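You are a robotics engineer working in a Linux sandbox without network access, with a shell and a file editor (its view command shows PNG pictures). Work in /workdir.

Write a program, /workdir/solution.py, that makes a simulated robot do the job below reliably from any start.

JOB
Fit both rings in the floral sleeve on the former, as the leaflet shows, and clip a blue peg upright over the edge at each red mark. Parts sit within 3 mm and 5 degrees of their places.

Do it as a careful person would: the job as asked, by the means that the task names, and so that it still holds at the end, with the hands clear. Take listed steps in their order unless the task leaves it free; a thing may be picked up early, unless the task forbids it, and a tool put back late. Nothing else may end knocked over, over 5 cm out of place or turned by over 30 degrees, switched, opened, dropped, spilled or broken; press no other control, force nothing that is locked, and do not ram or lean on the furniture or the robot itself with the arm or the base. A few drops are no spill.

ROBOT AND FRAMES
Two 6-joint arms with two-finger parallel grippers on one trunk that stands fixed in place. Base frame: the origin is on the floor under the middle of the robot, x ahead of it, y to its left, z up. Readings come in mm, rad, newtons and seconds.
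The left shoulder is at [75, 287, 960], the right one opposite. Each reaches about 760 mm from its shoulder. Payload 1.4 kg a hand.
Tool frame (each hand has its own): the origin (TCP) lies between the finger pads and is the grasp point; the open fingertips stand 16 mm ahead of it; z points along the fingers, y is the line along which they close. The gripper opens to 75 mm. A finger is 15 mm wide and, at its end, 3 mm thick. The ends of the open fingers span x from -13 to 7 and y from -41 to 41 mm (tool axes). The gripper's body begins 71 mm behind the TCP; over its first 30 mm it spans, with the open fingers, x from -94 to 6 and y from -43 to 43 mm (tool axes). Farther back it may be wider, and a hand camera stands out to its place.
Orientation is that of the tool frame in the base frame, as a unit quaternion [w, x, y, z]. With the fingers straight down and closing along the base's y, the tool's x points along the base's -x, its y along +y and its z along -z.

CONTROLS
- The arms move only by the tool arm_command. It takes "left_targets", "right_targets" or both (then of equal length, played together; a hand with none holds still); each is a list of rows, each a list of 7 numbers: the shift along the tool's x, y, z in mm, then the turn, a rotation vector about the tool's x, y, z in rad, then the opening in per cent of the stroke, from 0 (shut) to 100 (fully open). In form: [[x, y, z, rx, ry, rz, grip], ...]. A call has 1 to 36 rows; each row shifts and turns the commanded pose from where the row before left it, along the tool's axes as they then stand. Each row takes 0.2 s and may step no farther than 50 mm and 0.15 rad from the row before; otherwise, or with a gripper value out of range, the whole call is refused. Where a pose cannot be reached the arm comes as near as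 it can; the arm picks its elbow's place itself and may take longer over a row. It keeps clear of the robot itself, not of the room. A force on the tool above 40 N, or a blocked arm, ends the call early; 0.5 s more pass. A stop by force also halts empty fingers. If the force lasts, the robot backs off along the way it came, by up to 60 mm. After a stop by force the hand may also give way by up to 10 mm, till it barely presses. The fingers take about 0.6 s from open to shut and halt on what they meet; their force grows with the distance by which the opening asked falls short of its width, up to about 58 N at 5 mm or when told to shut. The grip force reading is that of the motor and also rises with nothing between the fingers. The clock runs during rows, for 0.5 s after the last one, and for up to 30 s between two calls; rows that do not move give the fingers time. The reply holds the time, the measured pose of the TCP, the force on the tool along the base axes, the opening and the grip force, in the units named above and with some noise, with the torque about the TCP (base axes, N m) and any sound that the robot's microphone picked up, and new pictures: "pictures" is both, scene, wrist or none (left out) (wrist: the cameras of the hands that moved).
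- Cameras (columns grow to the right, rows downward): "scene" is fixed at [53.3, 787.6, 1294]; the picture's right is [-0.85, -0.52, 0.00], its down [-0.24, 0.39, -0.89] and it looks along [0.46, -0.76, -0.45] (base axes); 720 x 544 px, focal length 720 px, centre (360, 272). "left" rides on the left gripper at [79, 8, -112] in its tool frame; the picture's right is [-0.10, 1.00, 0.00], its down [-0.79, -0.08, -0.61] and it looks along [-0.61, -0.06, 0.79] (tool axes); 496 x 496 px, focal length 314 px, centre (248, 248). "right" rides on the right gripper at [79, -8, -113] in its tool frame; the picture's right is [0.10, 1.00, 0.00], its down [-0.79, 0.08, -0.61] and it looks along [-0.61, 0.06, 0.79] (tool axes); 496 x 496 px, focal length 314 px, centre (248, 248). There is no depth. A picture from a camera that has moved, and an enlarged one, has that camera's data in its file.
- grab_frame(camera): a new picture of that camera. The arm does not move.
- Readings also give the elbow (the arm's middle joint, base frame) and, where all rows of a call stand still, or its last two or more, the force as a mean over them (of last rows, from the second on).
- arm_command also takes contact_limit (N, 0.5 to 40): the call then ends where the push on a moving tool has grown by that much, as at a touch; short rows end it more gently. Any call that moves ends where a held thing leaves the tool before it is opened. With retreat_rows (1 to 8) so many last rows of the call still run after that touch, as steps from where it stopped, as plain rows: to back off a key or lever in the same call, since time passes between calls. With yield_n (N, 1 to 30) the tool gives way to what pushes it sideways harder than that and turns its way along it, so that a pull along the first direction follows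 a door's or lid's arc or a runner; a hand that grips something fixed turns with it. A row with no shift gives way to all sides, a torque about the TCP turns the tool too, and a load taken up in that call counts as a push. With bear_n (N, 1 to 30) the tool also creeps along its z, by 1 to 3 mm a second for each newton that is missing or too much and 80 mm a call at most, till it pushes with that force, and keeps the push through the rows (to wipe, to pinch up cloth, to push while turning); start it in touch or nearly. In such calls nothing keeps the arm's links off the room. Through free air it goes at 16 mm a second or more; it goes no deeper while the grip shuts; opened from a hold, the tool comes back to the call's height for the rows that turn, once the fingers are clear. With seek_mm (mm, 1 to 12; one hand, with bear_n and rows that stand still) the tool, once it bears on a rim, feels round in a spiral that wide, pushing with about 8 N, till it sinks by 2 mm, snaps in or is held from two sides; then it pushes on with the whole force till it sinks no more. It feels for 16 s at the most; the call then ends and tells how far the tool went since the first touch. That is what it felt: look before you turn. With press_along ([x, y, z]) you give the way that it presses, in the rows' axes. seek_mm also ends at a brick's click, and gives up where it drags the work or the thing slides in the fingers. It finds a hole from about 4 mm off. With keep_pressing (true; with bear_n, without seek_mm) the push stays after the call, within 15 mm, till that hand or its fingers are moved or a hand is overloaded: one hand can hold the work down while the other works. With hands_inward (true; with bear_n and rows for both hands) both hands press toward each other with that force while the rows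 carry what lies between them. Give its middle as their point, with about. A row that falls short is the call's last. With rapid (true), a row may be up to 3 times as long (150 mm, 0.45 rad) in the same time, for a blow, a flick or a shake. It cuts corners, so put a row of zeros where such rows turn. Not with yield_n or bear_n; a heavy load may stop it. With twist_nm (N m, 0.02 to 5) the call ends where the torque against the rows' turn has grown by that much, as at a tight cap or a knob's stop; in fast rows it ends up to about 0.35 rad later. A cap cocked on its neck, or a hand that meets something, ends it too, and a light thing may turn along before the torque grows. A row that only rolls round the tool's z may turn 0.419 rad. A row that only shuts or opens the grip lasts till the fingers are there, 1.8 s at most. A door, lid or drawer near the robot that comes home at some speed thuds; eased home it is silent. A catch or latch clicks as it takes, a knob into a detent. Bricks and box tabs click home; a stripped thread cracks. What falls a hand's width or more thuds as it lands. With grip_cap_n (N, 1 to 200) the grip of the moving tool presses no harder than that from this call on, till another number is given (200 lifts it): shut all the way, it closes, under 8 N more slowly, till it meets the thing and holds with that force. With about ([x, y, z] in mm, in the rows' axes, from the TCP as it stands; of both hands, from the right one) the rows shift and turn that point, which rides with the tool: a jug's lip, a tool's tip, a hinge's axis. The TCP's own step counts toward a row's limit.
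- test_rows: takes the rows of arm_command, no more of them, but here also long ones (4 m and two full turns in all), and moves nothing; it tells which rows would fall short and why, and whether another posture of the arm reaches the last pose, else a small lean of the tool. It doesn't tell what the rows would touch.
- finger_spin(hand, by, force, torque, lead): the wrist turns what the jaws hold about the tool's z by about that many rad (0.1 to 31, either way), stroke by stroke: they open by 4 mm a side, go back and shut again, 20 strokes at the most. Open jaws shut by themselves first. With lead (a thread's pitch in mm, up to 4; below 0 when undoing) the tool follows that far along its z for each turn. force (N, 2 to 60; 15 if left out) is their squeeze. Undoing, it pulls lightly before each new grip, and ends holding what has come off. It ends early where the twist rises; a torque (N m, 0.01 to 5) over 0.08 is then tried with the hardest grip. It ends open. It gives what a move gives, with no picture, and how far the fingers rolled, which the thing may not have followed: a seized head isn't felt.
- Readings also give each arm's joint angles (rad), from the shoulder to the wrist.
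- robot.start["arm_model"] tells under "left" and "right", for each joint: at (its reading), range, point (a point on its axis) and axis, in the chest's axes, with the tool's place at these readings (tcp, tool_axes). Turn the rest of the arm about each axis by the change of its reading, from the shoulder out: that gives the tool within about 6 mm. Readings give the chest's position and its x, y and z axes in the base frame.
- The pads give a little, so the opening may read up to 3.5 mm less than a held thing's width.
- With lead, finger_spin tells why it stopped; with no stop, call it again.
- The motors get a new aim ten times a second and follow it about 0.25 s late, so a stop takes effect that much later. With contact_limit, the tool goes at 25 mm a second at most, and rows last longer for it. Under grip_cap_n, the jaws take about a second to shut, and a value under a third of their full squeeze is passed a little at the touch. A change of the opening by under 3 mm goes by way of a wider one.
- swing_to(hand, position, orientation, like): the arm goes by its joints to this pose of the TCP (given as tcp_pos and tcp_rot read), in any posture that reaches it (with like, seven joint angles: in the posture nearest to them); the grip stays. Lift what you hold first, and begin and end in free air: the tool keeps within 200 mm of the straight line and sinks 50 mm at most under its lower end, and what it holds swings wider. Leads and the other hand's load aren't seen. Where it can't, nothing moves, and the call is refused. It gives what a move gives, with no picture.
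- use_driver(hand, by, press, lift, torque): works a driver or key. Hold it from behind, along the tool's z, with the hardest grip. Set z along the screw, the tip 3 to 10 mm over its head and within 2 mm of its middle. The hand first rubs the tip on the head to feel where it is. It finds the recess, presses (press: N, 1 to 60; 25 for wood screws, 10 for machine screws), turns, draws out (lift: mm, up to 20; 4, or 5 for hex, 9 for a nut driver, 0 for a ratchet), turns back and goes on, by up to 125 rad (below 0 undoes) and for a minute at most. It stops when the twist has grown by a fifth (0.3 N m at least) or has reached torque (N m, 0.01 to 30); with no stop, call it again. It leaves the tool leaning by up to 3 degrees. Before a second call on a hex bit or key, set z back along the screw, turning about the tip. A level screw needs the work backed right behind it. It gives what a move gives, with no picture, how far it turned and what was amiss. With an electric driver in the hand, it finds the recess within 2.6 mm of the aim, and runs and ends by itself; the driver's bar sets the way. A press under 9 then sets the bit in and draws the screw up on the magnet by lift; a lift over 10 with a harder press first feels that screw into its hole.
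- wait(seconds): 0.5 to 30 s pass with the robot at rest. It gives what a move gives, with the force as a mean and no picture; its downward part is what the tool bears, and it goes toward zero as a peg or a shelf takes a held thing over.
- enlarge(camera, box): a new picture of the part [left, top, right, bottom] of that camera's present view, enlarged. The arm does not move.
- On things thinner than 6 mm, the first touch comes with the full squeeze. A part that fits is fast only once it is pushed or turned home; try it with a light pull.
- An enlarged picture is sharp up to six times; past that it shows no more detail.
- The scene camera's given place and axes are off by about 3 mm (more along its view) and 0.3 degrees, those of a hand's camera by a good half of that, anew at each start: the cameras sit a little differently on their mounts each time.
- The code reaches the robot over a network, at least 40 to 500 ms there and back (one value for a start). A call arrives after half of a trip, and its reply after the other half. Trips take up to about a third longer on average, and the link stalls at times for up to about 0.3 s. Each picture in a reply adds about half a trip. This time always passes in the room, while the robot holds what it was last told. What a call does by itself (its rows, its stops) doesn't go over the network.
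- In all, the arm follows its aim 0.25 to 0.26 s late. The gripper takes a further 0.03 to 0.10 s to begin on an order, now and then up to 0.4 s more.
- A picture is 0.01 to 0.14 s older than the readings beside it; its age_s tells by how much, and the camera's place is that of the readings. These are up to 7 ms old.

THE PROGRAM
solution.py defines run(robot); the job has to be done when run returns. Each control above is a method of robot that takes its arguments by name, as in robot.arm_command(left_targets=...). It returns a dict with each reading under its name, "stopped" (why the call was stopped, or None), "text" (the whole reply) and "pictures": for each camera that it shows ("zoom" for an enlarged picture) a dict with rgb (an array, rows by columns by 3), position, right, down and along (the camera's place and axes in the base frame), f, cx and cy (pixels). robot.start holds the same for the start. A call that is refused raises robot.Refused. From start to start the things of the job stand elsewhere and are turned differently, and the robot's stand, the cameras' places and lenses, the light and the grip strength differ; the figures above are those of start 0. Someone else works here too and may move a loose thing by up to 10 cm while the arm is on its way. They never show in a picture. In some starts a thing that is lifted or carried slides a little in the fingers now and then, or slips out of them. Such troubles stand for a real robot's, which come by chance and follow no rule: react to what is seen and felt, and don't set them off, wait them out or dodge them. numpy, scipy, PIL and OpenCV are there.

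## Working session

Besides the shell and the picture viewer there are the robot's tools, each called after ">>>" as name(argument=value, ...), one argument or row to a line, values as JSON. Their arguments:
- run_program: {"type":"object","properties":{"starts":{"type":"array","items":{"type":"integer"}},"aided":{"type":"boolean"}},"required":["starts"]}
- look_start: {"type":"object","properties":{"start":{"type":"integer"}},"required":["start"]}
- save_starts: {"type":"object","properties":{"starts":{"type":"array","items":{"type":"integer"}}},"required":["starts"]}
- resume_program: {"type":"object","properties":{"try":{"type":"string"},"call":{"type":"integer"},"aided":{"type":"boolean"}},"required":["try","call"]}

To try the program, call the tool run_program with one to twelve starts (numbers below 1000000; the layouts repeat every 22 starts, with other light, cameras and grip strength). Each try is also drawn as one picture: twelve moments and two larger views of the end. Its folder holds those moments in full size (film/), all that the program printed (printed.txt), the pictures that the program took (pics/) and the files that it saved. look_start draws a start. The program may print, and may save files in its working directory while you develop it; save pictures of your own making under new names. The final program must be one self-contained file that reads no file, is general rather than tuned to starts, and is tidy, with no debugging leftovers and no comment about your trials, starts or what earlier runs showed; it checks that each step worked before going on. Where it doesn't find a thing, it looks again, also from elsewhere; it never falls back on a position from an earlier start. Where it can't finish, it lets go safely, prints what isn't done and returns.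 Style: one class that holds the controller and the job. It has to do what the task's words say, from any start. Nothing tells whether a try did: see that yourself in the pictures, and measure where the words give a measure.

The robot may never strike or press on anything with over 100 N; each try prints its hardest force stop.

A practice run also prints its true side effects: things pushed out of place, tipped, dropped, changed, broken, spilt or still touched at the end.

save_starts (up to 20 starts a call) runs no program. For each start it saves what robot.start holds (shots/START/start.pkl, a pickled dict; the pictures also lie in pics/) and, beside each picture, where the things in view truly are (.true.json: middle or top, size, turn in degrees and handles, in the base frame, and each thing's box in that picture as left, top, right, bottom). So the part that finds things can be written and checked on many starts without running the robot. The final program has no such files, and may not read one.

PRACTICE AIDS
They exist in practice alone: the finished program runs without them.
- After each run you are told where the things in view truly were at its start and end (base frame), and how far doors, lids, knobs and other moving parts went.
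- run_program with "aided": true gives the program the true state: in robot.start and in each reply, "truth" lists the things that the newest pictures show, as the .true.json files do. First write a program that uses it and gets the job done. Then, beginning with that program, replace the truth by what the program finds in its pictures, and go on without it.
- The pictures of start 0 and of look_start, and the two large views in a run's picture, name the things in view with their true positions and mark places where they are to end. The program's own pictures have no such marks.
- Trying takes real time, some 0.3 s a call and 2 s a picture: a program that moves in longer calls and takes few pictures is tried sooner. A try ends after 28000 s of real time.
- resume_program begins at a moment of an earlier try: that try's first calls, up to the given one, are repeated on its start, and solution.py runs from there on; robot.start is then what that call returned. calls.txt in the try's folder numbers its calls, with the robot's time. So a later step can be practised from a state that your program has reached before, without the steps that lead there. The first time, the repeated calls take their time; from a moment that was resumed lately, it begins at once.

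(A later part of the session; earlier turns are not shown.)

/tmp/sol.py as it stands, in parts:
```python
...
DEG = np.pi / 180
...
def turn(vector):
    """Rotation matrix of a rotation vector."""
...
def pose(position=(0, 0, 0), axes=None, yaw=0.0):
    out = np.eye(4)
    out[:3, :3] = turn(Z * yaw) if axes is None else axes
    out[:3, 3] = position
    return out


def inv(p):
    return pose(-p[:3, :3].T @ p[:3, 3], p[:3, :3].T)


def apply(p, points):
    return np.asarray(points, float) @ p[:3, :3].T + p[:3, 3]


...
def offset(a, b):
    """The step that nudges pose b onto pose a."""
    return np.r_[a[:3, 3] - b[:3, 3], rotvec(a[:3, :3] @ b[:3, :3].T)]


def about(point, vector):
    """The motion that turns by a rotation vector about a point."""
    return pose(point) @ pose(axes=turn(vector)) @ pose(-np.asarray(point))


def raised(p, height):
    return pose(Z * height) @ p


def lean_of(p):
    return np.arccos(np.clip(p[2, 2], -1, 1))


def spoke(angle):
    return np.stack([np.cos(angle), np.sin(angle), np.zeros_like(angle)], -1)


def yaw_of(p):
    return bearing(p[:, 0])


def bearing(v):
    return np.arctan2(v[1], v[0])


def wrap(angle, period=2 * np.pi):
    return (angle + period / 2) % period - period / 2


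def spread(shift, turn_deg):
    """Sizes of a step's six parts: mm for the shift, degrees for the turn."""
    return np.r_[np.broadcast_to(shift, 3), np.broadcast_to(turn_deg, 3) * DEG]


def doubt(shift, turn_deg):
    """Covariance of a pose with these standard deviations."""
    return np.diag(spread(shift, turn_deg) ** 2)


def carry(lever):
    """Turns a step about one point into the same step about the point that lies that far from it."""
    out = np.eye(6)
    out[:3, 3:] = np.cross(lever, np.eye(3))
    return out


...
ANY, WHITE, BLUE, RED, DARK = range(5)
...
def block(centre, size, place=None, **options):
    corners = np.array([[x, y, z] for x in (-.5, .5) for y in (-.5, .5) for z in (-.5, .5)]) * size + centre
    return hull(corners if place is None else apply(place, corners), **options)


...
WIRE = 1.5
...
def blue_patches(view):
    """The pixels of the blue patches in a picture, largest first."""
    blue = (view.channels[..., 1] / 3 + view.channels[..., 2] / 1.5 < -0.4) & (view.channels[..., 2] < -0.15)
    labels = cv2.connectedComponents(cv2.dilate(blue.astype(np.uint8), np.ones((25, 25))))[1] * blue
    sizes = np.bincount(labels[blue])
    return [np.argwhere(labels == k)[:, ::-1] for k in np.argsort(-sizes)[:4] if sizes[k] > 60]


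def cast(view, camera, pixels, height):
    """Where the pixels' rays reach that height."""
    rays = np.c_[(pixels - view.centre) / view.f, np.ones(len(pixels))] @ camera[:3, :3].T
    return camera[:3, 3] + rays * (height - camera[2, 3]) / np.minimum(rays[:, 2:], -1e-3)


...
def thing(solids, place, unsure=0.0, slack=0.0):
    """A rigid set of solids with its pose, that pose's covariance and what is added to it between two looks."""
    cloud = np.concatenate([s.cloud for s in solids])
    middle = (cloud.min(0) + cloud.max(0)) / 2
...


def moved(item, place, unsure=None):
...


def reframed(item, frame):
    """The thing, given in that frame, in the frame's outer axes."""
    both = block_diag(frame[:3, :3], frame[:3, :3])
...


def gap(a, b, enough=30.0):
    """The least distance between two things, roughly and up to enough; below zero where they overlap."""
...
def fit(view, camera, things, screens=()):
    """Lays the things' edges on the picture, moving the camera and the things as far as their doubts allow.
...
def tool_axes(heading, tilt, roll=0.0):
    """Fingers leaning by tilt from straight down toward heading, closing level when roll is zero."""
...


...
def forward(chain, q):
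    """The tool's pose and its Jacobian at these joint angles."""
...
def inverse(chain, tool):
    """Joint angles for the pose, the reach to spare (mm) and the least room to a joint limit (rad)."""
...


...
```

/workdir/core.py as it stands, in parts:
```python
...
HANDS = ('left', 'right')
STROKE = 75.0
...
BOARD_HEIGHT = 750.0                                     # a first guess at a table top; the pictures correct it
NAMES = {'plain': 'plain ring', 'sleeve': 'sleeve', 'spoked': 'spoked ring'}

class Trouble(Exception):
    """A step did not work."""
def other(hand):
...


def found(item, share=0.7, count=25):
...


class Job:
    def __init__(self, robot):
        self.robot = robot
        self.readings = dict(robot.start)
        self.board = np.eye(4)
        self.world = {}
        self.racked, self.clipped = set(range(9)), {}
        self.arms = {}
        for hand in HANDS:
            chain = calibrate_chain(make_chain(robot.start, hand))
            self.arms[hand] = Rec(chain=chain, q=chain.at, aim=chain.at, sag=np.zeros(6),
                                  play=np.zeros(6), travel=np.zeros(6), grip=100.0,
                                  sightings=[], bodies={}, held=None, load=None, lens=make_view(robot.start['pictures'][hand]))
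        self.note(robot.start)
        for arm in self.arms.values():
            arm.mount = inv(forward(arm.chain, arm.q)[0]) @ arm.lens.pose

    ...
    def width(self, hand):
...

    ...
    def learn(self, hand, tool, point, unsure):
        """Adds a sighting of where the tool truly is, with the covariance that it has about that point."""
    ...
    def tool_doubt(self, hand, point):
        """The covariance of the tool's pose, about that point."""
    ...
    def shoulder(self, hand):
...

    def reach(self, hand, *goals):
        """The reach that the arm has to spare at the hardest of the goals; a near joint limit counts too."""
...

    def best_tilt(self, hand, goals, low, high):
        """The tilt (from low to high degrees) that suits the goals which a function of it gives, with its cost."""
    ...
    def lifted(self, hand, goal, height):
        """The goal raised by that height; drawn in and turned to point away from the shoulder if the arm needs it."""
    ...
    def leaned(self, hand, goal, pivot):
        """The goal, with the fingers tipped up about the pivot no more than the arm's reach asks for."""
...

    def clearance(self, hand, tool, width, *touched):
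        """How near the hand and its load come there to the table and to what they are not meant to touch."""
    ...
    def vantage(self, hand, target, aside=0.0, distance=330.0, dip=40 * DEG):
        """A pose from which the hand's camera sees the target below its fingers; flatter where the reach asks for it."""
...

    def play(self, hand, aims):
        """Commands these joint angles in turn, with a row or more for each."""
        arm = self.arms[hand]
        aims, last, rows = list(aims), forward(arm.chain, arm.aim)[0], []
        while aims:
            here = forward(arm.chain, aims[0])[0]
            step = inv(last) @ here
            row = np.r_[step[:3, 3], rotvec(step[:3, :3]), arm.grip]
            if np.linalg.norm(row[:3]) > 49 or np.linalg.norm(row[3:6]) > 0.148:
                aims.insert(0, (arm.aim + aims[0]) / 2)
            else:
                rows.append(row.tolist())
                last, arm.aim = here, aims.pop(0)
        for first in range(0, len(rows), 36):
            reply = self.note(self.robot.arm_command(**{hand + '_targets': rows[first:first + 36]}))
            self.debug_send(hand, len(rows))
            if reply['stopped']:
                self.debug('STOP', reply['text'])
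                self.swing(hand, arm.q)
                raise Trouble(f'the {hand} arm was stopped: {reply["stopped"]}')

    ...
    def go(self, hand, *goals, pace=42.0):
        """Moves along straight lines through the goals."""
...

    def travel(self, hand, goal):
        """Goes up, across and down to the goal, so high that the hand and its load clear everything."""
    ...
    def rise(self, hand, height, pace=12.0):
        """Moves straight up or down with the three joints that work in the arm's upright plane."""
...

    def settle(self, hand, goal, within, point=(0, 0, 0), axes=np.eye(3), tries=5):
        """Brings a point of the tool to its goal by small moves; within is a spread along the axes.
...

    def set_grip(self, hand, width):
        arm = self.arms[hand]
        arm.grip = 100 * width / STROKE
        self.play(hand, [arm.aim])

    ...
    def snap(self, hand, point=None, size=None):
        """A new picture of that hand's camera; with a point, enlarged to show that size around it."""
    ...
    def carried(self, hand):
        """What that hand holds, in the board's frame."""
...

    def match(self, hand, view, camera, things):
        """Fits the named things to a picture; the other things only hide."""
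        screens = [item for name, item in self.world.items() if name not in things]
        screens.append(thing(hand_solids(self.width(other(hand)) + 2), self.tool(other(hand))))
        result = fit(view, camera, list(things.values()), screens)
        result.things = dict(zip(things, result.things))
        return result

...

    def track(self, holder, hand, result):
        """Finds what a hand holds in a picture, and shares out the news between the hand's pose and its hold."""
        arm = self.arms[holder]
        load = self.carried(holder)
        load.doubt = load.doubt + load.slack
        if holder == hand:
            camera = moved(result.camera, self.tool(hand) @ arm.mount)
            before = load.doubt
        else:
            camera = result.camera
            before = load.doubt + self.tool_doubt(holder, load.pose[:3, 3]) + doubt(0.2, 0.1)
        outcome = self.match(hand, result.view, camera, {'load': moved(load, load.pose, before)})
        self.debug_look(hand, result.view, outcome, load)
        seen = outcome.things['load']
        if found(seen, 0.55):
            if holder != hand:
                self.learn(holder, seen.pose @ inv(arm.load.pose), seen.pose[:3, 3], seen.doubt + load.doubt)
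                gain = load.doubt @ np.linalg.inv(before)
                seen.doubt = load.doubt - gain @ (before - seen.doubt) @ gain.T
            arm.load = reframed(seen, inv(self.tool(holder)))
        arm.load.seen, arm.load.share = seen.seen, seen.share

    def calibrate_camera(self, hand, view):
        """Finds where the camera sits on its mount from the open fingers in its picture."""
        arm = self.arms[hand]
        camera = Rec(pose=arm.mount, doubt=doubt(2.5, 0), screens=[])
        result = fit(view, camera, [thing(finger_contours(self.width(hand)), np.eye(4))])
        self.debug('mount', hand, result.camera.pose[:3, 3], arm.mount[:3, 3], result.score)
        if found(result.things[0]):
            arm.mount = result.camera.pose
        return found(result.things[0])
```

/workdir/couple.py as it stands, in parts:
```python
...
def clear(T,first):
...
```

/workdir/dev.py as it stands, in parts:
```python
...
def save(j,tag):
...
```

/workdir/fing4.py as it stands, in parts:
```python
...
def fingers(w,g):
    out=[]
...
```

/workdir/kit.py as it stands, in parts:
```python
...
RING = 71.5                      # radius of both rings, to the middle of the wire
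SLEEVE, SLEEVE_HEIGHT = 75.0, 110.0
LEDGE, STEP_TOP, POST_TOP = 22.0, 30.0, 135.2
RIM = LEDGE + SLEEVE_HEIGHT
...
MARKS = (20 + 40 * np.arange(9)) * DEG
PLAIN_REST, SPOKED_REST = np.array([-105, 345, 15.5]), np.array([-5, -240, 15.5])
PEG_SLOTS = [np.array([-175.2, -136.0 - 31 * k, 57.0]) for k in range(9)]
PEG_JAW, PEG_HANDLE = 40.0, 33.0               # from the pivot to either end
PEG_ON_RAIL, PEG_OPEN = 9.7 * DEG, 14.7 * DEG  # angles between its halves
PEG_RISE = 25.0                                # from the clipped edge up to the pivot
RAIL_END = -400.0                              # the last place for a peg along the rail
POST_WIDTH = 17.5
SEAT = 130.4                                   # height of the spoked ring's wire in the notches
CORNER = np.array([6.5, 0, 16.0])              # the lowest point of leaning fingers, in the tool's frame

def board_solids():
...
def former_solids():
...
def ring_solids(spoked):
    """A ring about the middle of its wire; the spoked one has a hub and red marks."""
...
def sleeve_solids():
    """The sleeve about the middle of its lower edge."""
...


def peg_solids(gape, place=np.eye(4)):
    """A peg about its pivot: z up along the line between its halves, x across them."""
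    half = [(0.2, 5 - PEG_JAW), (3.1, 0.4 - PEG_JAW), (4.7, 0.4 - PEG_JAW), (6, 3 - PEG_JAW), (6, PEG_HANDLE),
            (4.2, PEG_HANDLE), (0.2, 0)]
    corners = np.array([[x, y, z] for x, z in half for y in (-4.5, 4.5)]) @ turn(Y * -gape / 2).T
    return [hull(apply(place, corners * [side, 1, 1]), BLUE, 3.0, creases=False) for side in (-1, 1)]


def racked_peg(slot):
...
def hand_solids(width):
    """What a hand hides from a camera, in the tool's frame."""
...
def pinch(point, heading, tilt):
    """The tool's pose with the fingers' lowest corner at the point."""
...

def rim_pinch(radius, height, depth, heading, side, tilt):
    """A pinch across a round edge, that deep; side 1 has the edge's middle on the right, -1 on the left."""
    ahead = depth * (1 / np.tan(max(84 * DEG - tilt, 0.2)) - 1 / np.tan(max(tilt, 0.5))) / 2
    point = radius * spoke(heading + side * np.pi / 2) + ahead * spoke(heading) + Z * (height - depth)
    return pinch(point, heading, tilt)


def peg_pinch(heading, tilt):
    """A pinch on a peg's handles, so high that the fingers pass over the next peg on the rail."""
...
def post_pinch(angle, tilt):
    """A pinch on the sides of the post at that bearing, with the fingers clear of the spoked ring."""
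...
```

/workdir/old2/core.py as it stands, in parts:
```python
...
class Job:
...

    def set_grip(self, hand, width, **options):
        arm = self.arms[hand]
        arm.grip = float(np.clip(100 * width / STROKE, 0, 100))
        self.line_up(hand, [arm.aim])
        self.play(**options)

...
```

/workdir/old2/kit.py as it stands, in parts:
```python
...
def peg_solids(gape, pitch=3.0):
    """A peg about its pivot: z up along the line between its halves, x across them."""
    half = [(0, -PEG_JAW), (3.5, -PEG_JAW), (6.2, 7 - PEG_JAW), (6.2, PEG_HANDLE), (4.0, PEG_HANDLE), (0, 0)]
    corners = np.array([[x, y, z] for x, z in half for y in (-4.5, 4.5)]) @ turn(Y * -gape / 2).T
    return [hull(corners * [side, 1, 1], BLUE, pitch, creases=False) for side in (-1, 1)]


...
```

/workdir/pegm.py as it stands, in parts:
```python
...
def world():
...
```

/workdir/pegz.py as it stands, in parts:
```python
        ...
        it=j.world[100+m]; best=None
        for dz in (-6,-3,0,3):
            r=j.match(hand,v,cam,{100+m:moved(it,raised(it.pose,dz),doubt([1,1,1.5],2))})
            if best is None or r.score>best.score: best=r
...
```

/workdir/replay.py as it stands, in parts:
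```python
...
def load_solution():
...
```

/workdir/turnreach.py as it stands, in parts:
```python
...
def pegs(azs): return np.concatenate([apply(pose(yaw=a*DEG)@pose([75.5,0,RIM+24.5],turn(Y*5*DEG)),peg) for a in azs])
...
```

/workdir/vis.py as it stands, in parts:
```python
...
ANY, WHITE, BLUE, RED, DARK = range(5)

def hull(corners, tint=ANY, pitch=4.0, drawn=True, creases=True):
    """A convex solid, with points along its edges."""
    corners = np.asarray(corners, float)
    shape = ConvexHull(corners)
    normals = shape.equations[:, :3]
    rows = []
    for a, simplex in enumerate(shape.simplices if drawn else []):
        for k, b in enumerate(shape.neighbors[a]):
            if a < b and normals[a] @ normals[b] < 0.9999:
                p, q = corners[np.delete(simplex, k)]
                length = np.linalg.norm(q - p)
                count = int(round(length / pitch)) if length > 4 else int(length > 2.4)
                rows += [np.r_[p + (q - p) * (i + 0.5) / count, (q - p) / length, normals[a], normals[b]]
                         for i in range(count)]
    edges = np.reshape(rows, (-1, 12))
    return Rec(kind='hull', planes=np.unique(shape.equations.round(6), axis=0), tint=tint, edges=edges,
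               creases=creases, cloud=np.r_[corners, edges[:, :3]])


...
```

View /tmp/m.png

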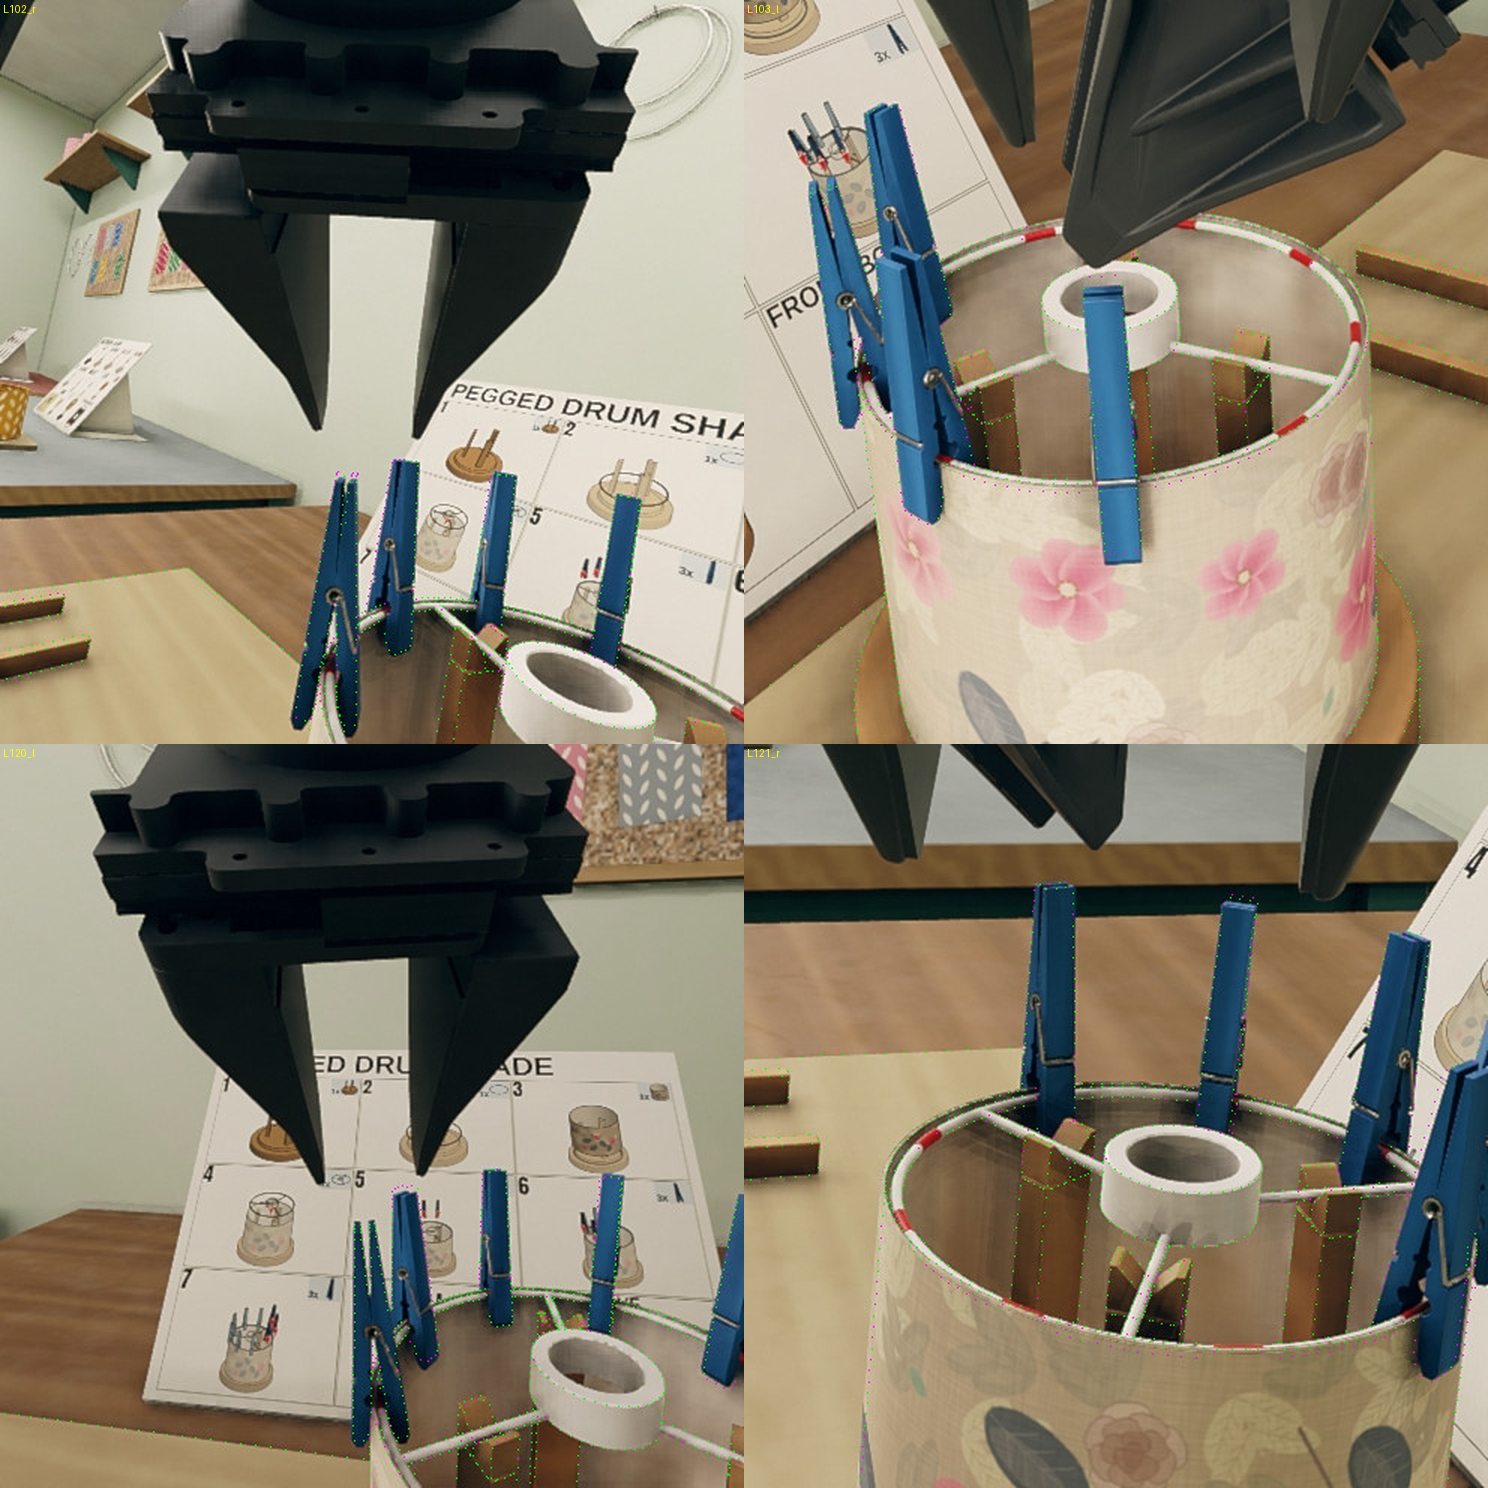

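```bash
cd /workdir && mkdir -p old4 && cp vis.py arm.py kit.py core.py job.py pegs.py dev.py old4/ && python3 - <<'E'
import re
s=open('vis.py').read()
s=s.replace('''def hull(corners, tint=ANY, pitch=4.0, drawn=True, creases=True):
    """A convex solid, with points along its edges."""''','''def hull(corners, tint=ANY, pitch=4.0, drawn=True, creases=True, least=0):
    """A convex solid, with points along its edges: at least so many on each, however short."""''')
s=s.replace("count = int(round(length / pitch)) if length > 4 else int(length > 2.4)","count = max(int(round(length / pitch)) if length > 4 else int(length > 2.4), least)")
open('vis.py','w').write(s)
s=open('kit.py').read()
s=s.replace("BLUE, 3.0, creases=False)","BLUE, 4.0, creases=False, least=3)")
open('kit.py','w').write(s)
E
sed -i 's/for dz in (-6,-3,0,3):/for dz in (0,):/; s/doubt(\[1,1,1.5\],2)/doubt([1,1,3],2)/' pegz.py; python3 pegz.py 018_start0 0; python3 pegz.py 018_start4 4
```

```text
139 turn_former l 165 
163 clip_peg l 192 4:+0.3(74/0.95)
173 turn_former r 204 4:-0.1(64/0.92)
196 clip_peg r 229 4:+1.3(67/0.78) 5:-2.0(43/0.84)
227 clip_peg l 263 4:+0.1(94/0.80) 5:-0.5(60/0.92) 6:-0.5(69/0.91)
240 turn_former l 277 4:-0.2(46/0.91) 5:-0.6(68/0.88) 6:-0.6(42/0.93)
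282 clip_peg l 321 4:+0.6(46/0.91) 5:+0.1(69/0.88) 6:+0.0(42/0.93) 7:-3.7(74/0.93)
294 turn_former r 334 4:+2.2(44/0.86) 5:+0.8(42/0.95) 6:-0.3(52/0.75) 7:+2.1(75/0.84)
316 clip_peg r 358 4:+2.4(44/0.93) 5:-0.4(0/0.00) 6:+0.4(56/0.71) 7:-3.5(62/0.94) 8:+1.0(48/0.90)
344 clip_peg l 387 4:+3.3(0/0.00) 5:+2.2(29/0.93) 6:+0.6(43/0.91) 7:-2.8(84/0.86) 8:+1.1(54/0.93) 0:-1.1(68/0.91)
355 turn_former l 399 4:+0.7(0/0.00) 5:-0.5(0/0.00) 6:+1.3(43/0.95) 7:-3.3(44/0.98) 8:+1.6(69/0.93) 0:+0.6(40/0.88)
389 clip_peg l 435 4:+5.6(36/0.89) 5:+3.8(22/0.91) 6:+3.0(31/0.87) 7:-2.2(44/0.95) 8:+2.3(70/0.76) 0:+1.2(40/0.97) 1:-1.5(74/0.99)
403 turn_former r 450 4:+4.9(84/0.87) 5:+4.2(59/0.90) 6:+3.6(65/0.88) 7:+0.1(42/0.86) 8:+3.5(43/0.79) 0:+1.7(57/0.75) 1:-0.8(72/0.89)
472 clip_peg r 521 4:+5.5(82/0.82) 5:+3.4(51/0.86) 6:+3.6(62/0.84) 7:+0.0(42/0.79) 8:+4.7(13/0.92) 0:+2.4(56/0.79) 1:+0.4(71/0.96) 2:+2.2(42/0.79)
544 clip_peg l 596 4:+8.0(42/0.76) 5:+7.2(39/0.82) 6:+6.9(26/0.85) 7:-1.3(0/0.00) 8:+1.1(30/0.57) 0:+5.7(46/0.72) 1:+5.0(80/0.74) 2:+4.1(51/0.92) 3:+1.1(64/0.86)
125 turn_former l 149 
188 clip_peg l 219 4:+3.0(55/0.93)
199 turn_former r 231 4:+4.1(87/0.86)
236 clip_peg l 271 4:+3.0(84/0.70) 5:-0.5(59/0.85)
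290 clip_peg l 329 4:+4.0(84/0.62) 5:+3.8(58/0.79) 6:-0.3(57/0.93)
302 turn_former l 342 4:+6.3(60/0.93) 5:+2.8(54/0.70) 6:+0.1(43/0.81)
329 clip_peg l 370 4:-0.6(18/0.11) 5:+3.0(55/0.78) 6:+0.5(43/0.84) 7:-1.0(61/0.87)
340 turn_former r 382 4:+2.8(60/0.32) 5:+3.4(48/0.58) 6:-0.7(45/0.76) 7:-0.6(76/0.89)
388 clip_peg l 433 4:+0.5(13/0.00) 5:-0.7(0/0.00) 6:+0.1(36/0.92) 7:-0.4(66/0.80) 8:+0.4(57/0.91)
429 clip_peg l 475 4:+0.4(17/0.00) 5:+3.3(42/0.76) 6:+0.7(44/0.84) 7:+0.1(65/0.83) 8:+1.4(56/0.95) 0:-0.2(58/0.88)
440 turn_former l 487 4:+1.0(39/0.21) 5:+1.0(0/0.00) 6:+0.5(0/0.00) 7:+0.3(57/0.96) 8:+1.1(51/0.84) 0:+1.0(48/0.77)
463 clip_peg l 511 4:+1.5(39/0.15) 5:-0.2(0/0.00) 6:+0.4(0/0.00) 7:-0.2(35/0.83) 8:+1.2(51/0.82) 0:+0.6(47/0.81) 1:-2.2(55/0.85)
475 turn_former r 524 4:-0.7(60/0.27) 5:+4.0(62/0.87) 6:+1.4(42/0.98) 7:+1.7(46/0.85) 8:+2.3(42/0.88) 0:+0.7(40/0.68) 1:-0.2(76/0.93)
517 clip_peg l 567 4:-4.2(40/0.35) 5:+5.2(36/0.83) 6:+3.0(19/0.74) 7:-0.9(0/0.00) 8:+4.7(14/0.86) 0:+1.8(45/0.89) 1:+1.1(69/0.83) 2:-1.0(58/0.90)
569 clip_peg l 621 4:-1.4(40/0.40) 5:+6.7(39/0.82) 6:+3.3(23/0.83) 7:+2.1(29/0.83) 8:+4.4(49/0.88) 0:+2.8(49/0.90) 1:+2.6(69/0.90) 2:+0.6(56/0.96) 3:-0.0(59/0.97)
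```

```bash
cd /workdir && python3 creep2.py 018_start0 0 | cut -c1-130
```

```text
-- state_139_turn_former.pkl
139 196 l [ 0. -0.] [-0. -0.] [0. 0.] turned
-- state_163_clip_peg.pkl
147 216 l [ 0. -0.] [-0. -0.] [0. 0.] 
152 222 l [-0.03  0.06] [0.07 0.09] [0.12 0.04] peg error [-2.68 -0.7  -0.71] [-0.35  0.26 -0.41]
155 225 l [0.12 0.16] [0.02 0.16] [0.1  0.12] peg error [ 0.31 -0.24  1.98] [-0.41 -0.07  0.03]
157 229 l [0.   0.02] [0.06 0.05] [ 0.05 -0.02] peg seat [ 0.45  1.15 -0.78] [-0.27 -0.15 -0.05]
159 231 l [-0.01  0.03] [0.06 0.05] [ 0.08 -0.04] peg seat [ 0.91 -0.2  -0.08] [-0.54 -0.02  0.18]
163 235 l [0.17 0.56] [0.2  0.55] [0.26 0.48] peg placed 4 [-0.01 -0.33  0.77] [-0.48 -0.59 -0.46] 0.93
-- state_173_turn_former.pkl
173 258 r [ 0. -0.] [-0.    0.01] [ 0. -0.] turned
-- state_196_clip_peg.pkl
184 278 r [nan nan] [nan nan] [nan nan] 
187 282 r [nan nan] [nan nan] [nan nan] peg error [-1.69  0.56 -0.25] [-0.22  0.38 -0.8 ]
190 285 r [nan nan] [nan nan] [nan nan] peg error [ 0.06  1.11 -2.57] [ 0.02  0.35 -0.67]
192 289 r [nan nan] [nan nan] [nan nan] peg seat [0.16 0.17 0.48] [-0.31  0.38 -0.7 ]
196 292 r [nan nan] [nan nan] [nan nan] peg placed 5 [ 0.06  0.4  -0.73] [-0.2  -0.12 -2.71] 0.86
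-- state_227_clip_peg.pkl
207 320 l [ 0. -0.] [0. 0.] [-0.  0.] 
213 327 l [ 0.19 -0.19] [ 0.13 -0.2 ] [ 0.18 -0.2 ] peg error [-2.26 -0.24 -3.13] [0.13 0.3  0.09]
218 332 l [ 0.33 -0.1 ] [ 0.2  -0.13] [ 0.27 -0.18] peg error [ 0.26  1.3  -0.4 ] [0.09 0.19 0.63]
220 336 l [ 0.32 -0.05] [ 0.2  -0.11] [ 0.29 -0.17] peg seat [ 0.36  3.63 -1.16] [0.24 0.11 0.7 ]
223 339 l [0.43 0.01] [ 0.26 -0.08] [ 0.34 -0.18] peg seat [0.43 0.42 0.98] [-0.59 -0.01  0.42]
227 343 l [0.39 0.05] [0.3  0.01] [0.25 0.02] peg placed 6 [0.06 0.39 0.18] [-0.68 -0.54 -0.44] 0.81
-- state_240_turn_former.pkl
240 364 l [-0.  0.] [ 0. -0.] [0. 0.] turned
-- state_282_clip_peg.pkl
249 384 l [-0.  0.] [-0. -0.] [0. 0.] 
255 390 l [0.1  0.01] [ 0.04 -0.04] [ 0.04 -0.02] peg error [-0.51 -1.41 -1.67] [-0.15  0.25 -0.4 ]
257 394 l [-0.07  0.08] [-0.02  0.04] [0.01 0.06] peg seat [-1.22 -4.6   2.7 ] [-1.12  0.24 -1.12]
260 398 l [-0.07 -0.1 ] [-0.06 -0.11] [-0.07 -0.11] peg seat [ 0.18 -2.3   4.05] [-0.71  0.14 -0.86]
266 404 l [0.27 0.25] [0.23 0.19] [0.18 0.25] peg placed 7 [-0.17 -2.83  2.38] [-0.93 -0.1  -1.63] 0.9
273 413 l [0.21 0.19] [ 0.08 -0.  ] [0.11 0.04] peg seat [ 0.66 -1.35  2.03] [-0.32 -1.56 -2.28]
276 416 l [0.25 0.2 ] [0.17 0.05] [0.17 0.02] peg seat [ 1.6   2.06 -3.01] [ 0.59 -0.17 -0.73]
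282 422 l [0.72 0.65] [0.57 0.55] [0.53 0.66] peg placed 7 [ 0.16  0.35 -1.19] [ 0.    1.05 -0.26] 0.87
-- state_294_turn_former.pkl
294 448 r [-0. -0.] [-0.01  0.  ] [-0.  0.] turned
-- state_316_clip_peg.pkl
303 469 r [nan nan] [nan nan] [nan nan] 
307 474 r [nan nan] [nan nan] [nan nan] peg error [ 0.04 -0.21  0.81] [-0.31  0.42 -0.4 ]
309 478 r [nan nan] [nan nan] [nan nan] peg seat [ 1.89  1.52 -1.38] [-0.12  0.18 -0.85]
312 481 r [nan nan] [nan nan] [nan nan] peg seat [0.49 0.39 0.44] [-0.94  0.14 -0.67]
316 485 r [nan nan] [nan nan] [nan nan] peg placed 8 [-0.18  1.4   0.89] [-1.17 -0.16 -2.73] 0.8
-- state_344_clip_peg.pkl
326 510 l [-0.  0.] [-0.  0.] [ 0. -0.] 
329 514 l [ 0.   -0.03] [ 0.03 -0.04] [-0.03 -0.07] peg error [-1.18  0.71 -3.25] [ 0.45  0.1  -0.24]
334 520 l [ 0.03 -0.08] [ 0.08 -0.09] [-0.02 -0.1 ] peg error [-0.25 -0.43 -0.06] [-0.06  0.14  0.07]
336 524 l [0.13 0.03] [0.15 0.05] [ 0.11 -0.04] peg seat [-0.08 -0.52 -2.05] [-0.01  0.    0.16]
339 527 l [0.12 0.01] [0.17 0.05] [ 0.16 -0.08] peg seat [ 0.04 -1.44  0.51] [-0.37  0.05  0.13]
344 532 l [0.76 0.57] [0.67 0.51] [0.63 0.38] peg placed 0 [0.26 0.22 0.91] [-0.03  0.56 -0.4 ] 0.81
-- state_355_turn_former.pkl
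355 550 l [-0. -0.] [-0.01 -0.01] [0. 0.] turned
-- state_389_clip_peg.pkl
375 588 l [-0. -0.] [-0.01 -0.01] [0. 0.] 
378 591 l [nan nan] [-0.05 -0.1 ] [-0.01 -0.02] peg error [-0.74  1.27  1.11] [ 0.43  0.01 -0.5 ]
380 595 l [nan nan] [ 0.32 -0.63] [ 0.29 -0.03] peg seat [ 0.06  0.96 -4.71] [ 0.73 -0.18 -0.95]
383 599 l [nan nan] [ 0.35 -0.37] [0.47 0.22] peg seat [ 0.6   0.12 -1.26] [ 0.4   0.2  -0.69]
389 605 l [nan nan] [0.84 0.5 ] [0.74 1.17] peg placed 1 [ 1.31 -0.07 -0.7 ] [ 0.68  1.54 -1.26] 0.95
-- state_403_turn_former.pkl
403 632 r [0. 0.] [0. 0.] [-0. -0.] turned
-- state_472_clip_peg.pkl
413 656 r [nan nan] [nan nan] [nan nan] 
418 661 r [nan nan] [nan nan] [nan nan] peg error [-1.28  1.64 -2.28] [ 0.3   0.05 -0.61]
423 667 r [nan nan] [nan nan] [nan nan] peg error [ 0.84  0.99 -5.79] [ 0.15 -0.31 -0.13]
428 672 r [nan nan] [nan nan] [nan nan] peg error [-1.44 -0.81  2.39] [-0.86  0.31 -0.47]
432 676 r [nan nan] [nan nan] [nan nan] peg error [-0.18 -0.38  0.31] [-0.72  0.27 -0.42]
434 681 r [nan nan] [nan nan] [nan nan] peg seat [ 1.56  1.21 -3.08] [-0.76  0.05 -0.9 ]
437 684 r [nan nan] [nan nan] [nan nan] peg seat [ 0.46 -0.75  0.99] [-1.91  0.2  -0.89]
441 688 r [nan nan] [nan nan] [nan nan] peg placed 2 [ 0.38 -0.76  2.02] [-2.64  0.4  -2.32] 0.79
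448 698 r [nan nan] [nan nan] [nan nan] peg seat [ 0.71 -1.44  1.59] [-2.45  0.03 -4.03]
451 701 r [nan nan] [nan nan] [nan nan] peg seat [ 1.55  1.19 -3.06] [-0.17  0.38 -1.6 ]
457 707 r [nan nan] [nan nan] [nan nan] peg placed 2 [ 1.58  1.1  -3.89] [-0.57  1.08 -2.48] 0.73
465 718 r [nan nan] [nan nan] [nan nan] peg seat [ 3.04  0.2  -4.18] [-0.63 -1.52 -2.62]
468 721 r [nan nan] [nan nan] [nan nan] peg seat [ 1.05  0.72 -0.34] [-0.97  0.03 -1.25]
472 725 r [nan nan] [nan nan] [nan nan] peg placed 2 [0.52 0.92 2.16] [-0.17  0.71 -2.38] 0.78
-- state_544_clip_peg.pkl
492 766 l [-0. -0.] [ 0. -0.] [-0.  0.] 
498 773 l [0.48 0.19] [nan nan] [0.35 0.81] peg error [ 0.16  2.1  -2.3 ] [ 0.55  0.43 -0.42]
502 777 l [0.55 0.07] [nan nan] [0.3  0.71] peg error [ 0.33  0.17 -0.7 ] [-0.01  0.21 -0.4 ]
504 782 l [0.29 0.21] [nan nan] [0.25 0.53] peg seat [-0.64 -0.75  2.91] [-0.09  0.27 -0.09]
507 785 l [0.46 0.21] [nan nan] [0.33 0.52] peg seat [-0.26 -1.69  5.98] [-0.64 -0.11 -0.04]
513 791 l [0.48 0.43] [nan nan] [0.43 0.5 ] peg placed 3 [ 0.3  -1.96  4.08] [-0.19  0.1  -1.7 ] 0.81
520 800 l [0.47 0.4 ] [nan nan] [0.46 0.51] peg seat [ 0.55 -2.05  3.59] [-0.6  -0.21 -1.65]
523 804 l [0.69 0.66] [nan nan] [0.59 0.78] peg seat [-0.78 -0.59  0.78] [-0.59 -0.15 -0.26]
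527 808 l [0.78 0.85] [nan nan] [0.49 0.89] peg placed 3 [ 0.51 -0.73  2.55] [-0.07  0.54 -1.34] 0.77
535 819 l [0.5  0.71] [nan nan] [0.45 0.48] peg seat [-0.01 -0.75  2.62] [-0.67  0.67 -1.58]
538 822 l [1.   0.82] [nan nan] [0.72 0.42] peg seat [-0.48 -1.02  3.45] [-1.17 -0.35 -0.66]
544 828 l [0.67 3.23] [nan nan] [-0.01  2.13] peg placed 3 [ 0.49 -1.08  3.13] [-1.18  0.5  -0.83] 0.74
```

```bash
cd /workdir && python3 - <<'E'
s=open('core.py').read()
def rep(a,b,cnt=1):
    global s
    assert s.count(a)>=1,a
    s=s.replace(a,b) if cnt==0 else s.replace(a,b,cnt)
rep('''        self.racked, self.clipped = set(range(9)), {}
''','''        self.racked, self.clipped, self.fitted = set(range(9)), {}, set()
''')
rep('''    def play(self, hand, aims):
        """Commands these joint angles in turn, with a row or more for each."""''','''    def play(self, hand, aims, **options):
        """Commands these joint angles in turn, with a row or more for each."""''')
rep("self.robot.arm_command(**{hand + '_targets': rows[first:first + 36]}))","self.robot.arm_command(**{hand + '_targets': rows[first:first + 36]}, **options))")
rep('''    def set_grip(self, hand, width):
        arm = self.arms[hand]
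        arm.grip = 100 * width / STROKE
        self.play(hand, [arm.aim])''','''    def set_grip(self, hand, width, **options):
        arm = self.arms[hand]
        arm.grip = 100 * width / STROKE
        self.play(hand, [arm.aim], **options)''')
rep('''        screens.append(thing(hand_solids(self.width(other(hand)) + 2), self.tool(other(hand))))
''','''        screens.append(thing(hand_solids(self.width(other(hand)) + 2), self.tool(other(hand))))
        if self.arms[other(hand)].held is not None and 'load' not in things:
            screens.append(self.carried(other(hand)))
''')
a=s.index('    def track(self'); b=s.index('    def calibrate_camera')
s=s[:a]+'''    def track(self, holder, hand, result):
        """Finds what a hand holds in a picture, and shares out the news between the hand's pose and its hold."""
        arm = self.arms[holder]
        load = self.carried(holder)
        if holder == hand:
            camera, stray = moved(result.camera, self.tool(hand) @ arm.mount), 0
        else:
            camera, stray = result.camera, self.tool_doubt(holder, load.pose[:3, 3]) + doubt(0.2, 0.1)
        lever = carry(load.pose[:3, 3] - apply(self.tool(holder), CORNER))
        best = None
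        for slid in (load.slack, lever @ doubt(3.5, 6) @ lever.T):
            outcome = self.match(hand, result.view, camera, {'load': moved(load, load.pose, load.doubt + slid + stray)})
            if best is None or outcome.score > best.score + 0.08:
                best, hold = outcome, load.doubt + slid
                self.debug_slid(slid is not load.slack)
            if found(best.things['load'], 0.88):
                break
        self.debug_look(hand, result.view, best, load)
        seen = best.things['load']
        if found(seen, 0.55):
            if holder != hand:
                self.learn(holder, seen.pose @ inv(arm.load.pose), seen.pose[:3, 3], seen.doubt + hold)
                gain = hold @ np.linalg.inv(hold + stray)
                seen.doubt = hold - gain @ (hold + stray - seen.doubt) @ gain.T
            arm.load = reframed(seen, inv(self.tool(holder)))
        arm.load.seen, arm.load.share = seen.seen, seen.share

'''+s[b:]
open('core.py','w').write(s)

s=open('kit.py').read()
rep("PEG_ON_RAIL, PEG_OPEN = 9.7 * DEG, 14.7 * DEG  # angles between its halves\nPEG_RISE = 25.0                                # from the clipped edge up to the pivot",
    "PEG_ON_RAIL, PEG_CLIPPED, PEG_OPEN = np.array([9.7, 11, 14.7]) * DEG    # angles between its halves\nPEG_RISE = 25.0                                # from the clipped edge up to the pivot")
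rep('''def peg_solids(gape, place=np.eye(4)):''','''def peg_solids(gape):''')
rep("hull(apply(place, corners * [side, 1, 1]), BLUE","hull(corners * [side, 1, 1], BLUE")
open('kit.py','w').write(s)

s=open('dev.py').read()
s+='''Job.debug_slid=lambda self,yes: yes and self.debug('SLID')
'''
open('dev.py','w').write(s)
E
cat > job.py <<'E'

    # ------------------------------------------------------------ finding things

    def furnish(self):
        """The kit as it is laid out on its board."""
        flat = doubt([0.3, 0.3, 0], [0, 0, 0.2])
        self.world = {'board': thing(board_solids(), np.eye(4)),
                      'former': thing(former_solids(), np.eye(4), doubt([0.5, 0.5, 0], [0, 0, 1]), flat),
                      'plain': thing(ring_solids(False), pose(PLAIN_REST), doubt([1, 1, 0], 0), flat),
                      'spoked': thing(ring_solids(True), pose(SPOKED_REST), doubt([1, 1, 0], [0, 0, 1]), flat)}
        self.world.update({slot: thing(peg_solids(PEG_ON_RAIL), racked_peg(slot)) for slot in range(9)})

    def board_from(self, hand, view):
        """Looks for the board in a picture, beginning at its row of blue pegs."""
        arm = self.arms[hand]
        eye = forward(arm.chain, arm.q)[0] @ arm.mount
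        rack = np.mean(PEG_SLOTS, 0)
        for pixels in blue_patches(view):
            points = cast(view, eye, pixels, BOARD_HEIGHT + rack[2])
            along = np.linalg.eigh(np.cov(points[:, :2].T))[1][:, 1]
            ends = np.percentile(points[:, :2] @ along, [1, 99])
            if not 150 < ends[1] - ends[0] < 450:
                continue
            middle = points.mean(0) + np.r_[along, 0] * (ends.mean() - points.mean(0)[:2] @ along)
            facing = wrap(bearing(along) + np.pi / 2, np.pi)
            for yaw in facing + np.array([0, -7, 7, 180]) * DEG:
                place = inv(pose(middle, yaw=yaw) @ pose(-rack)) @ eye
                lever = carry(place[:3, 3] - rack)
                camera = Rec(pose=place, doubt=lever @ doubt(12, 3) @ lever.T, screens=self.camera(hand).screens)
                result = fit(view, camera, list(self.world.values()))
                self.debug_look(hand, view, result)
                if found(result.things[0], 0.72, 200) and found(result.things[1], 0.8, 150):
                    yaw = yaw_of(eye @ inv(result.camera.pose))
                    self.board = pose(eye[:3, 3], yaw=yaw) @ pose(-result.camera.pose[:3, 3])
                    self.learn(hand, result.camera.pose @ inv(arm.mount), result.camera.pose[:3, 3], result.camera.doubt)
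                    return True
        return False

    def register(self, hand):
        """Ties the second arm's readings to the board; its first picture may lie far from where it is expected."""
        arm = self.arms[hand]
        for aside, distance in ((0, 480), (-15, 420), (15, 520)):
            self.go(hand, self.vantage(hand, np.array([-40, 0, 40.0]), aside * DEG, distance))
            view, camera = self.snap(hand), self.camera(hand)
            for pan, nod in sorted(product((0, -6, 6), (0, -6, 6)), key=np.linalg.norm):
                seed = moved(camera, camera.pose @ pose(axes=turn(np.array([nod, pan, 0]) * DEG)))
                result = self.match(hand, view, seed, self.world)
                self.debug_look(hand, view, result)
                if found(result.things['board'], 0.72, 150) and found(result.things['former'], 0.8, 120):
                    self.learn(hand, result.camera.pose @ inv(arm.mount), result.camera.pose[:3, 3], result.camera.doubt)
                    return view
        raise Trouble(f'the {hand} camera does not find the board')

    def survey(self):
        """Finds the board, and ties both arms to it."""
        def scan(hand, y, heading):
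            place = pose([330, y, BOARD_HEIGHT + 280], tool_axes(heading * DEG, 15 * DEG))
            self.swing(hand, inverse(self.arms[hand].chain, place)[0])
            return self.snap(hand)

        self.furnish()
        for arm in self.arms.values():
            arm.sightings.clear()
        calibrated = self.calibrate_camera('left', scan('left', 330, 0))
        for y, heading in ((-300, 10), (-340, 25), (-380, -5), (-200, 25), (-200, -15)):
            view = scan('right', y, heading)
            self.calibrate_camera('right', view)
            if self.board_from('right', view):
                break
        else:
            raise Trouble('the board is not found')
        view = self.register('left')
        if not calibrated:
            self.calibrate_camera('left', view)
        self.world['sleeve'] = thing(sleeve_solids(), pose(SLEEVE_REST), doubt([3, 3, 0], 0), doubt([0.3, 0.3, 0], 0))

    def sweep(self, hand, name, sight, radius):
        """Searches a picture for a thing that is not where it was: on the former, and on the board within that radius."""
        item = self.world[name]
        grid = np.array(list(product(np.arange(-radius, radius + 1, 45.0), repeat=2)))
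        height, unsure = (0, doubt([18, 18, 0], 0)) if name == 'sleeve' else (9, doubt([18, 18, 6], [4, 4, 0]))
        places = [(Z * HOME[name], doubt(4, [4, 4, 0]))]
        for x, y in grid[np.argsort(np.linalg.norm(grid, axis=1))]:
            place = item.pose[:3, 3] * [1, 1, 0] + [x, y, height]
            if np.hypot(x, y) < radius + 15 and np.hypot(*place[:2]) > 90:
                places.append((place, unsure))
        best = None
        for place, unsure in places:
            for yaw in np.array([0, 40, 80] if name == 'spoked' else [0]) * DEG:
                seed = moved(item, pose(place, yaw=yaw_of(item.pose) + yaw), unsure + doubt(0, [0, 0, 10 * (name == 'spoked')]))
                trial = self.match(hand, sight.view, sight.camera, {name: seed})
                if found(trial.things[name], 0.7, 100) and (best is None or trial.score > best.score):
                    best = trial
            if best and best.things[name].share > 0.93:
                break
        if best:
            self.debug_look(hand, sight.view, best)
            self.debug('FOUND', name, best.things[name].pose[:3, 3], lean_of(best.things[name].pose) / DEG)
            self.world[name] = best.things[name]
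        return best is not None

    def locate(self, hand, name):
        """Looks at a loose thing, and for it if it has been moved."""
        for aside, distance, radius in ((0, 400, 135), (20, 470, 180), (-20, 520, 270)):
            target = self.world[name].pose[:3, 3] * [1, 1, 0] + Z * 40
            self.travel(hand, self.vantage(hand, target, aside * DEG, distance, 45 * DEG))
            sight = self.look(hand)
            if sight.good and (found(self.world[name], 0.8, 100) or self.sweep(hand, name, sight, radius)):
                return
        raise Trouble(f'the {NAMES[name]} is not found')

    # ------------------------------------------------------------ picking up and setting down

    def descend(self, hand, goal, within, axes):
        """Comes straight down to just over the goal, and eases the finger tips onto it."""
        self.rise(hand, goal[2, 3] - self.tool(hand)[2, 3] + 2, pace=6)
        self.settle(hand, goal, within, CORNER, axes)

    def grip(self, hand, name, low, high):
        """Shuts the fingers, and checks that they have met something of that width."""
        self.set_grip(hand, 0, grip_cap_n=200)
        self.debug('grip', self.width(hand), self.readings[hand + '_finger_force'])
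        if not low < self.width(hand) < high:
            raise Trouble(f'the fingers missed the {NAMES.get(name, "peg")}')

    def hold(self, hand, name, load, slack, shift, turn_deg):
        """Records what the hand now holds (given in the tool's frame), and where it came from."""
        arm = self.arms[hand]
        del self.world[name]
        arm.held, arm.load, load.slack = name, load, slack
        arm.origin, arm.held_width = self.tool(hand), self.width(hand)
        self.unsure_hold(hand, shift, turn_deg)

    def unsure_hold(self, hand, shift, turn_deg):
        """Allows for the held thing having slid or turned between the finger tips."""
        load = self.arms[hand].load
        lever = carry(load.pose[:3, 3] - CORNER)
        load.doubt = lever @ doubt(shift, turn_deg) @ lever.T

    def take(self, hand, name, grasp, opening, widths):
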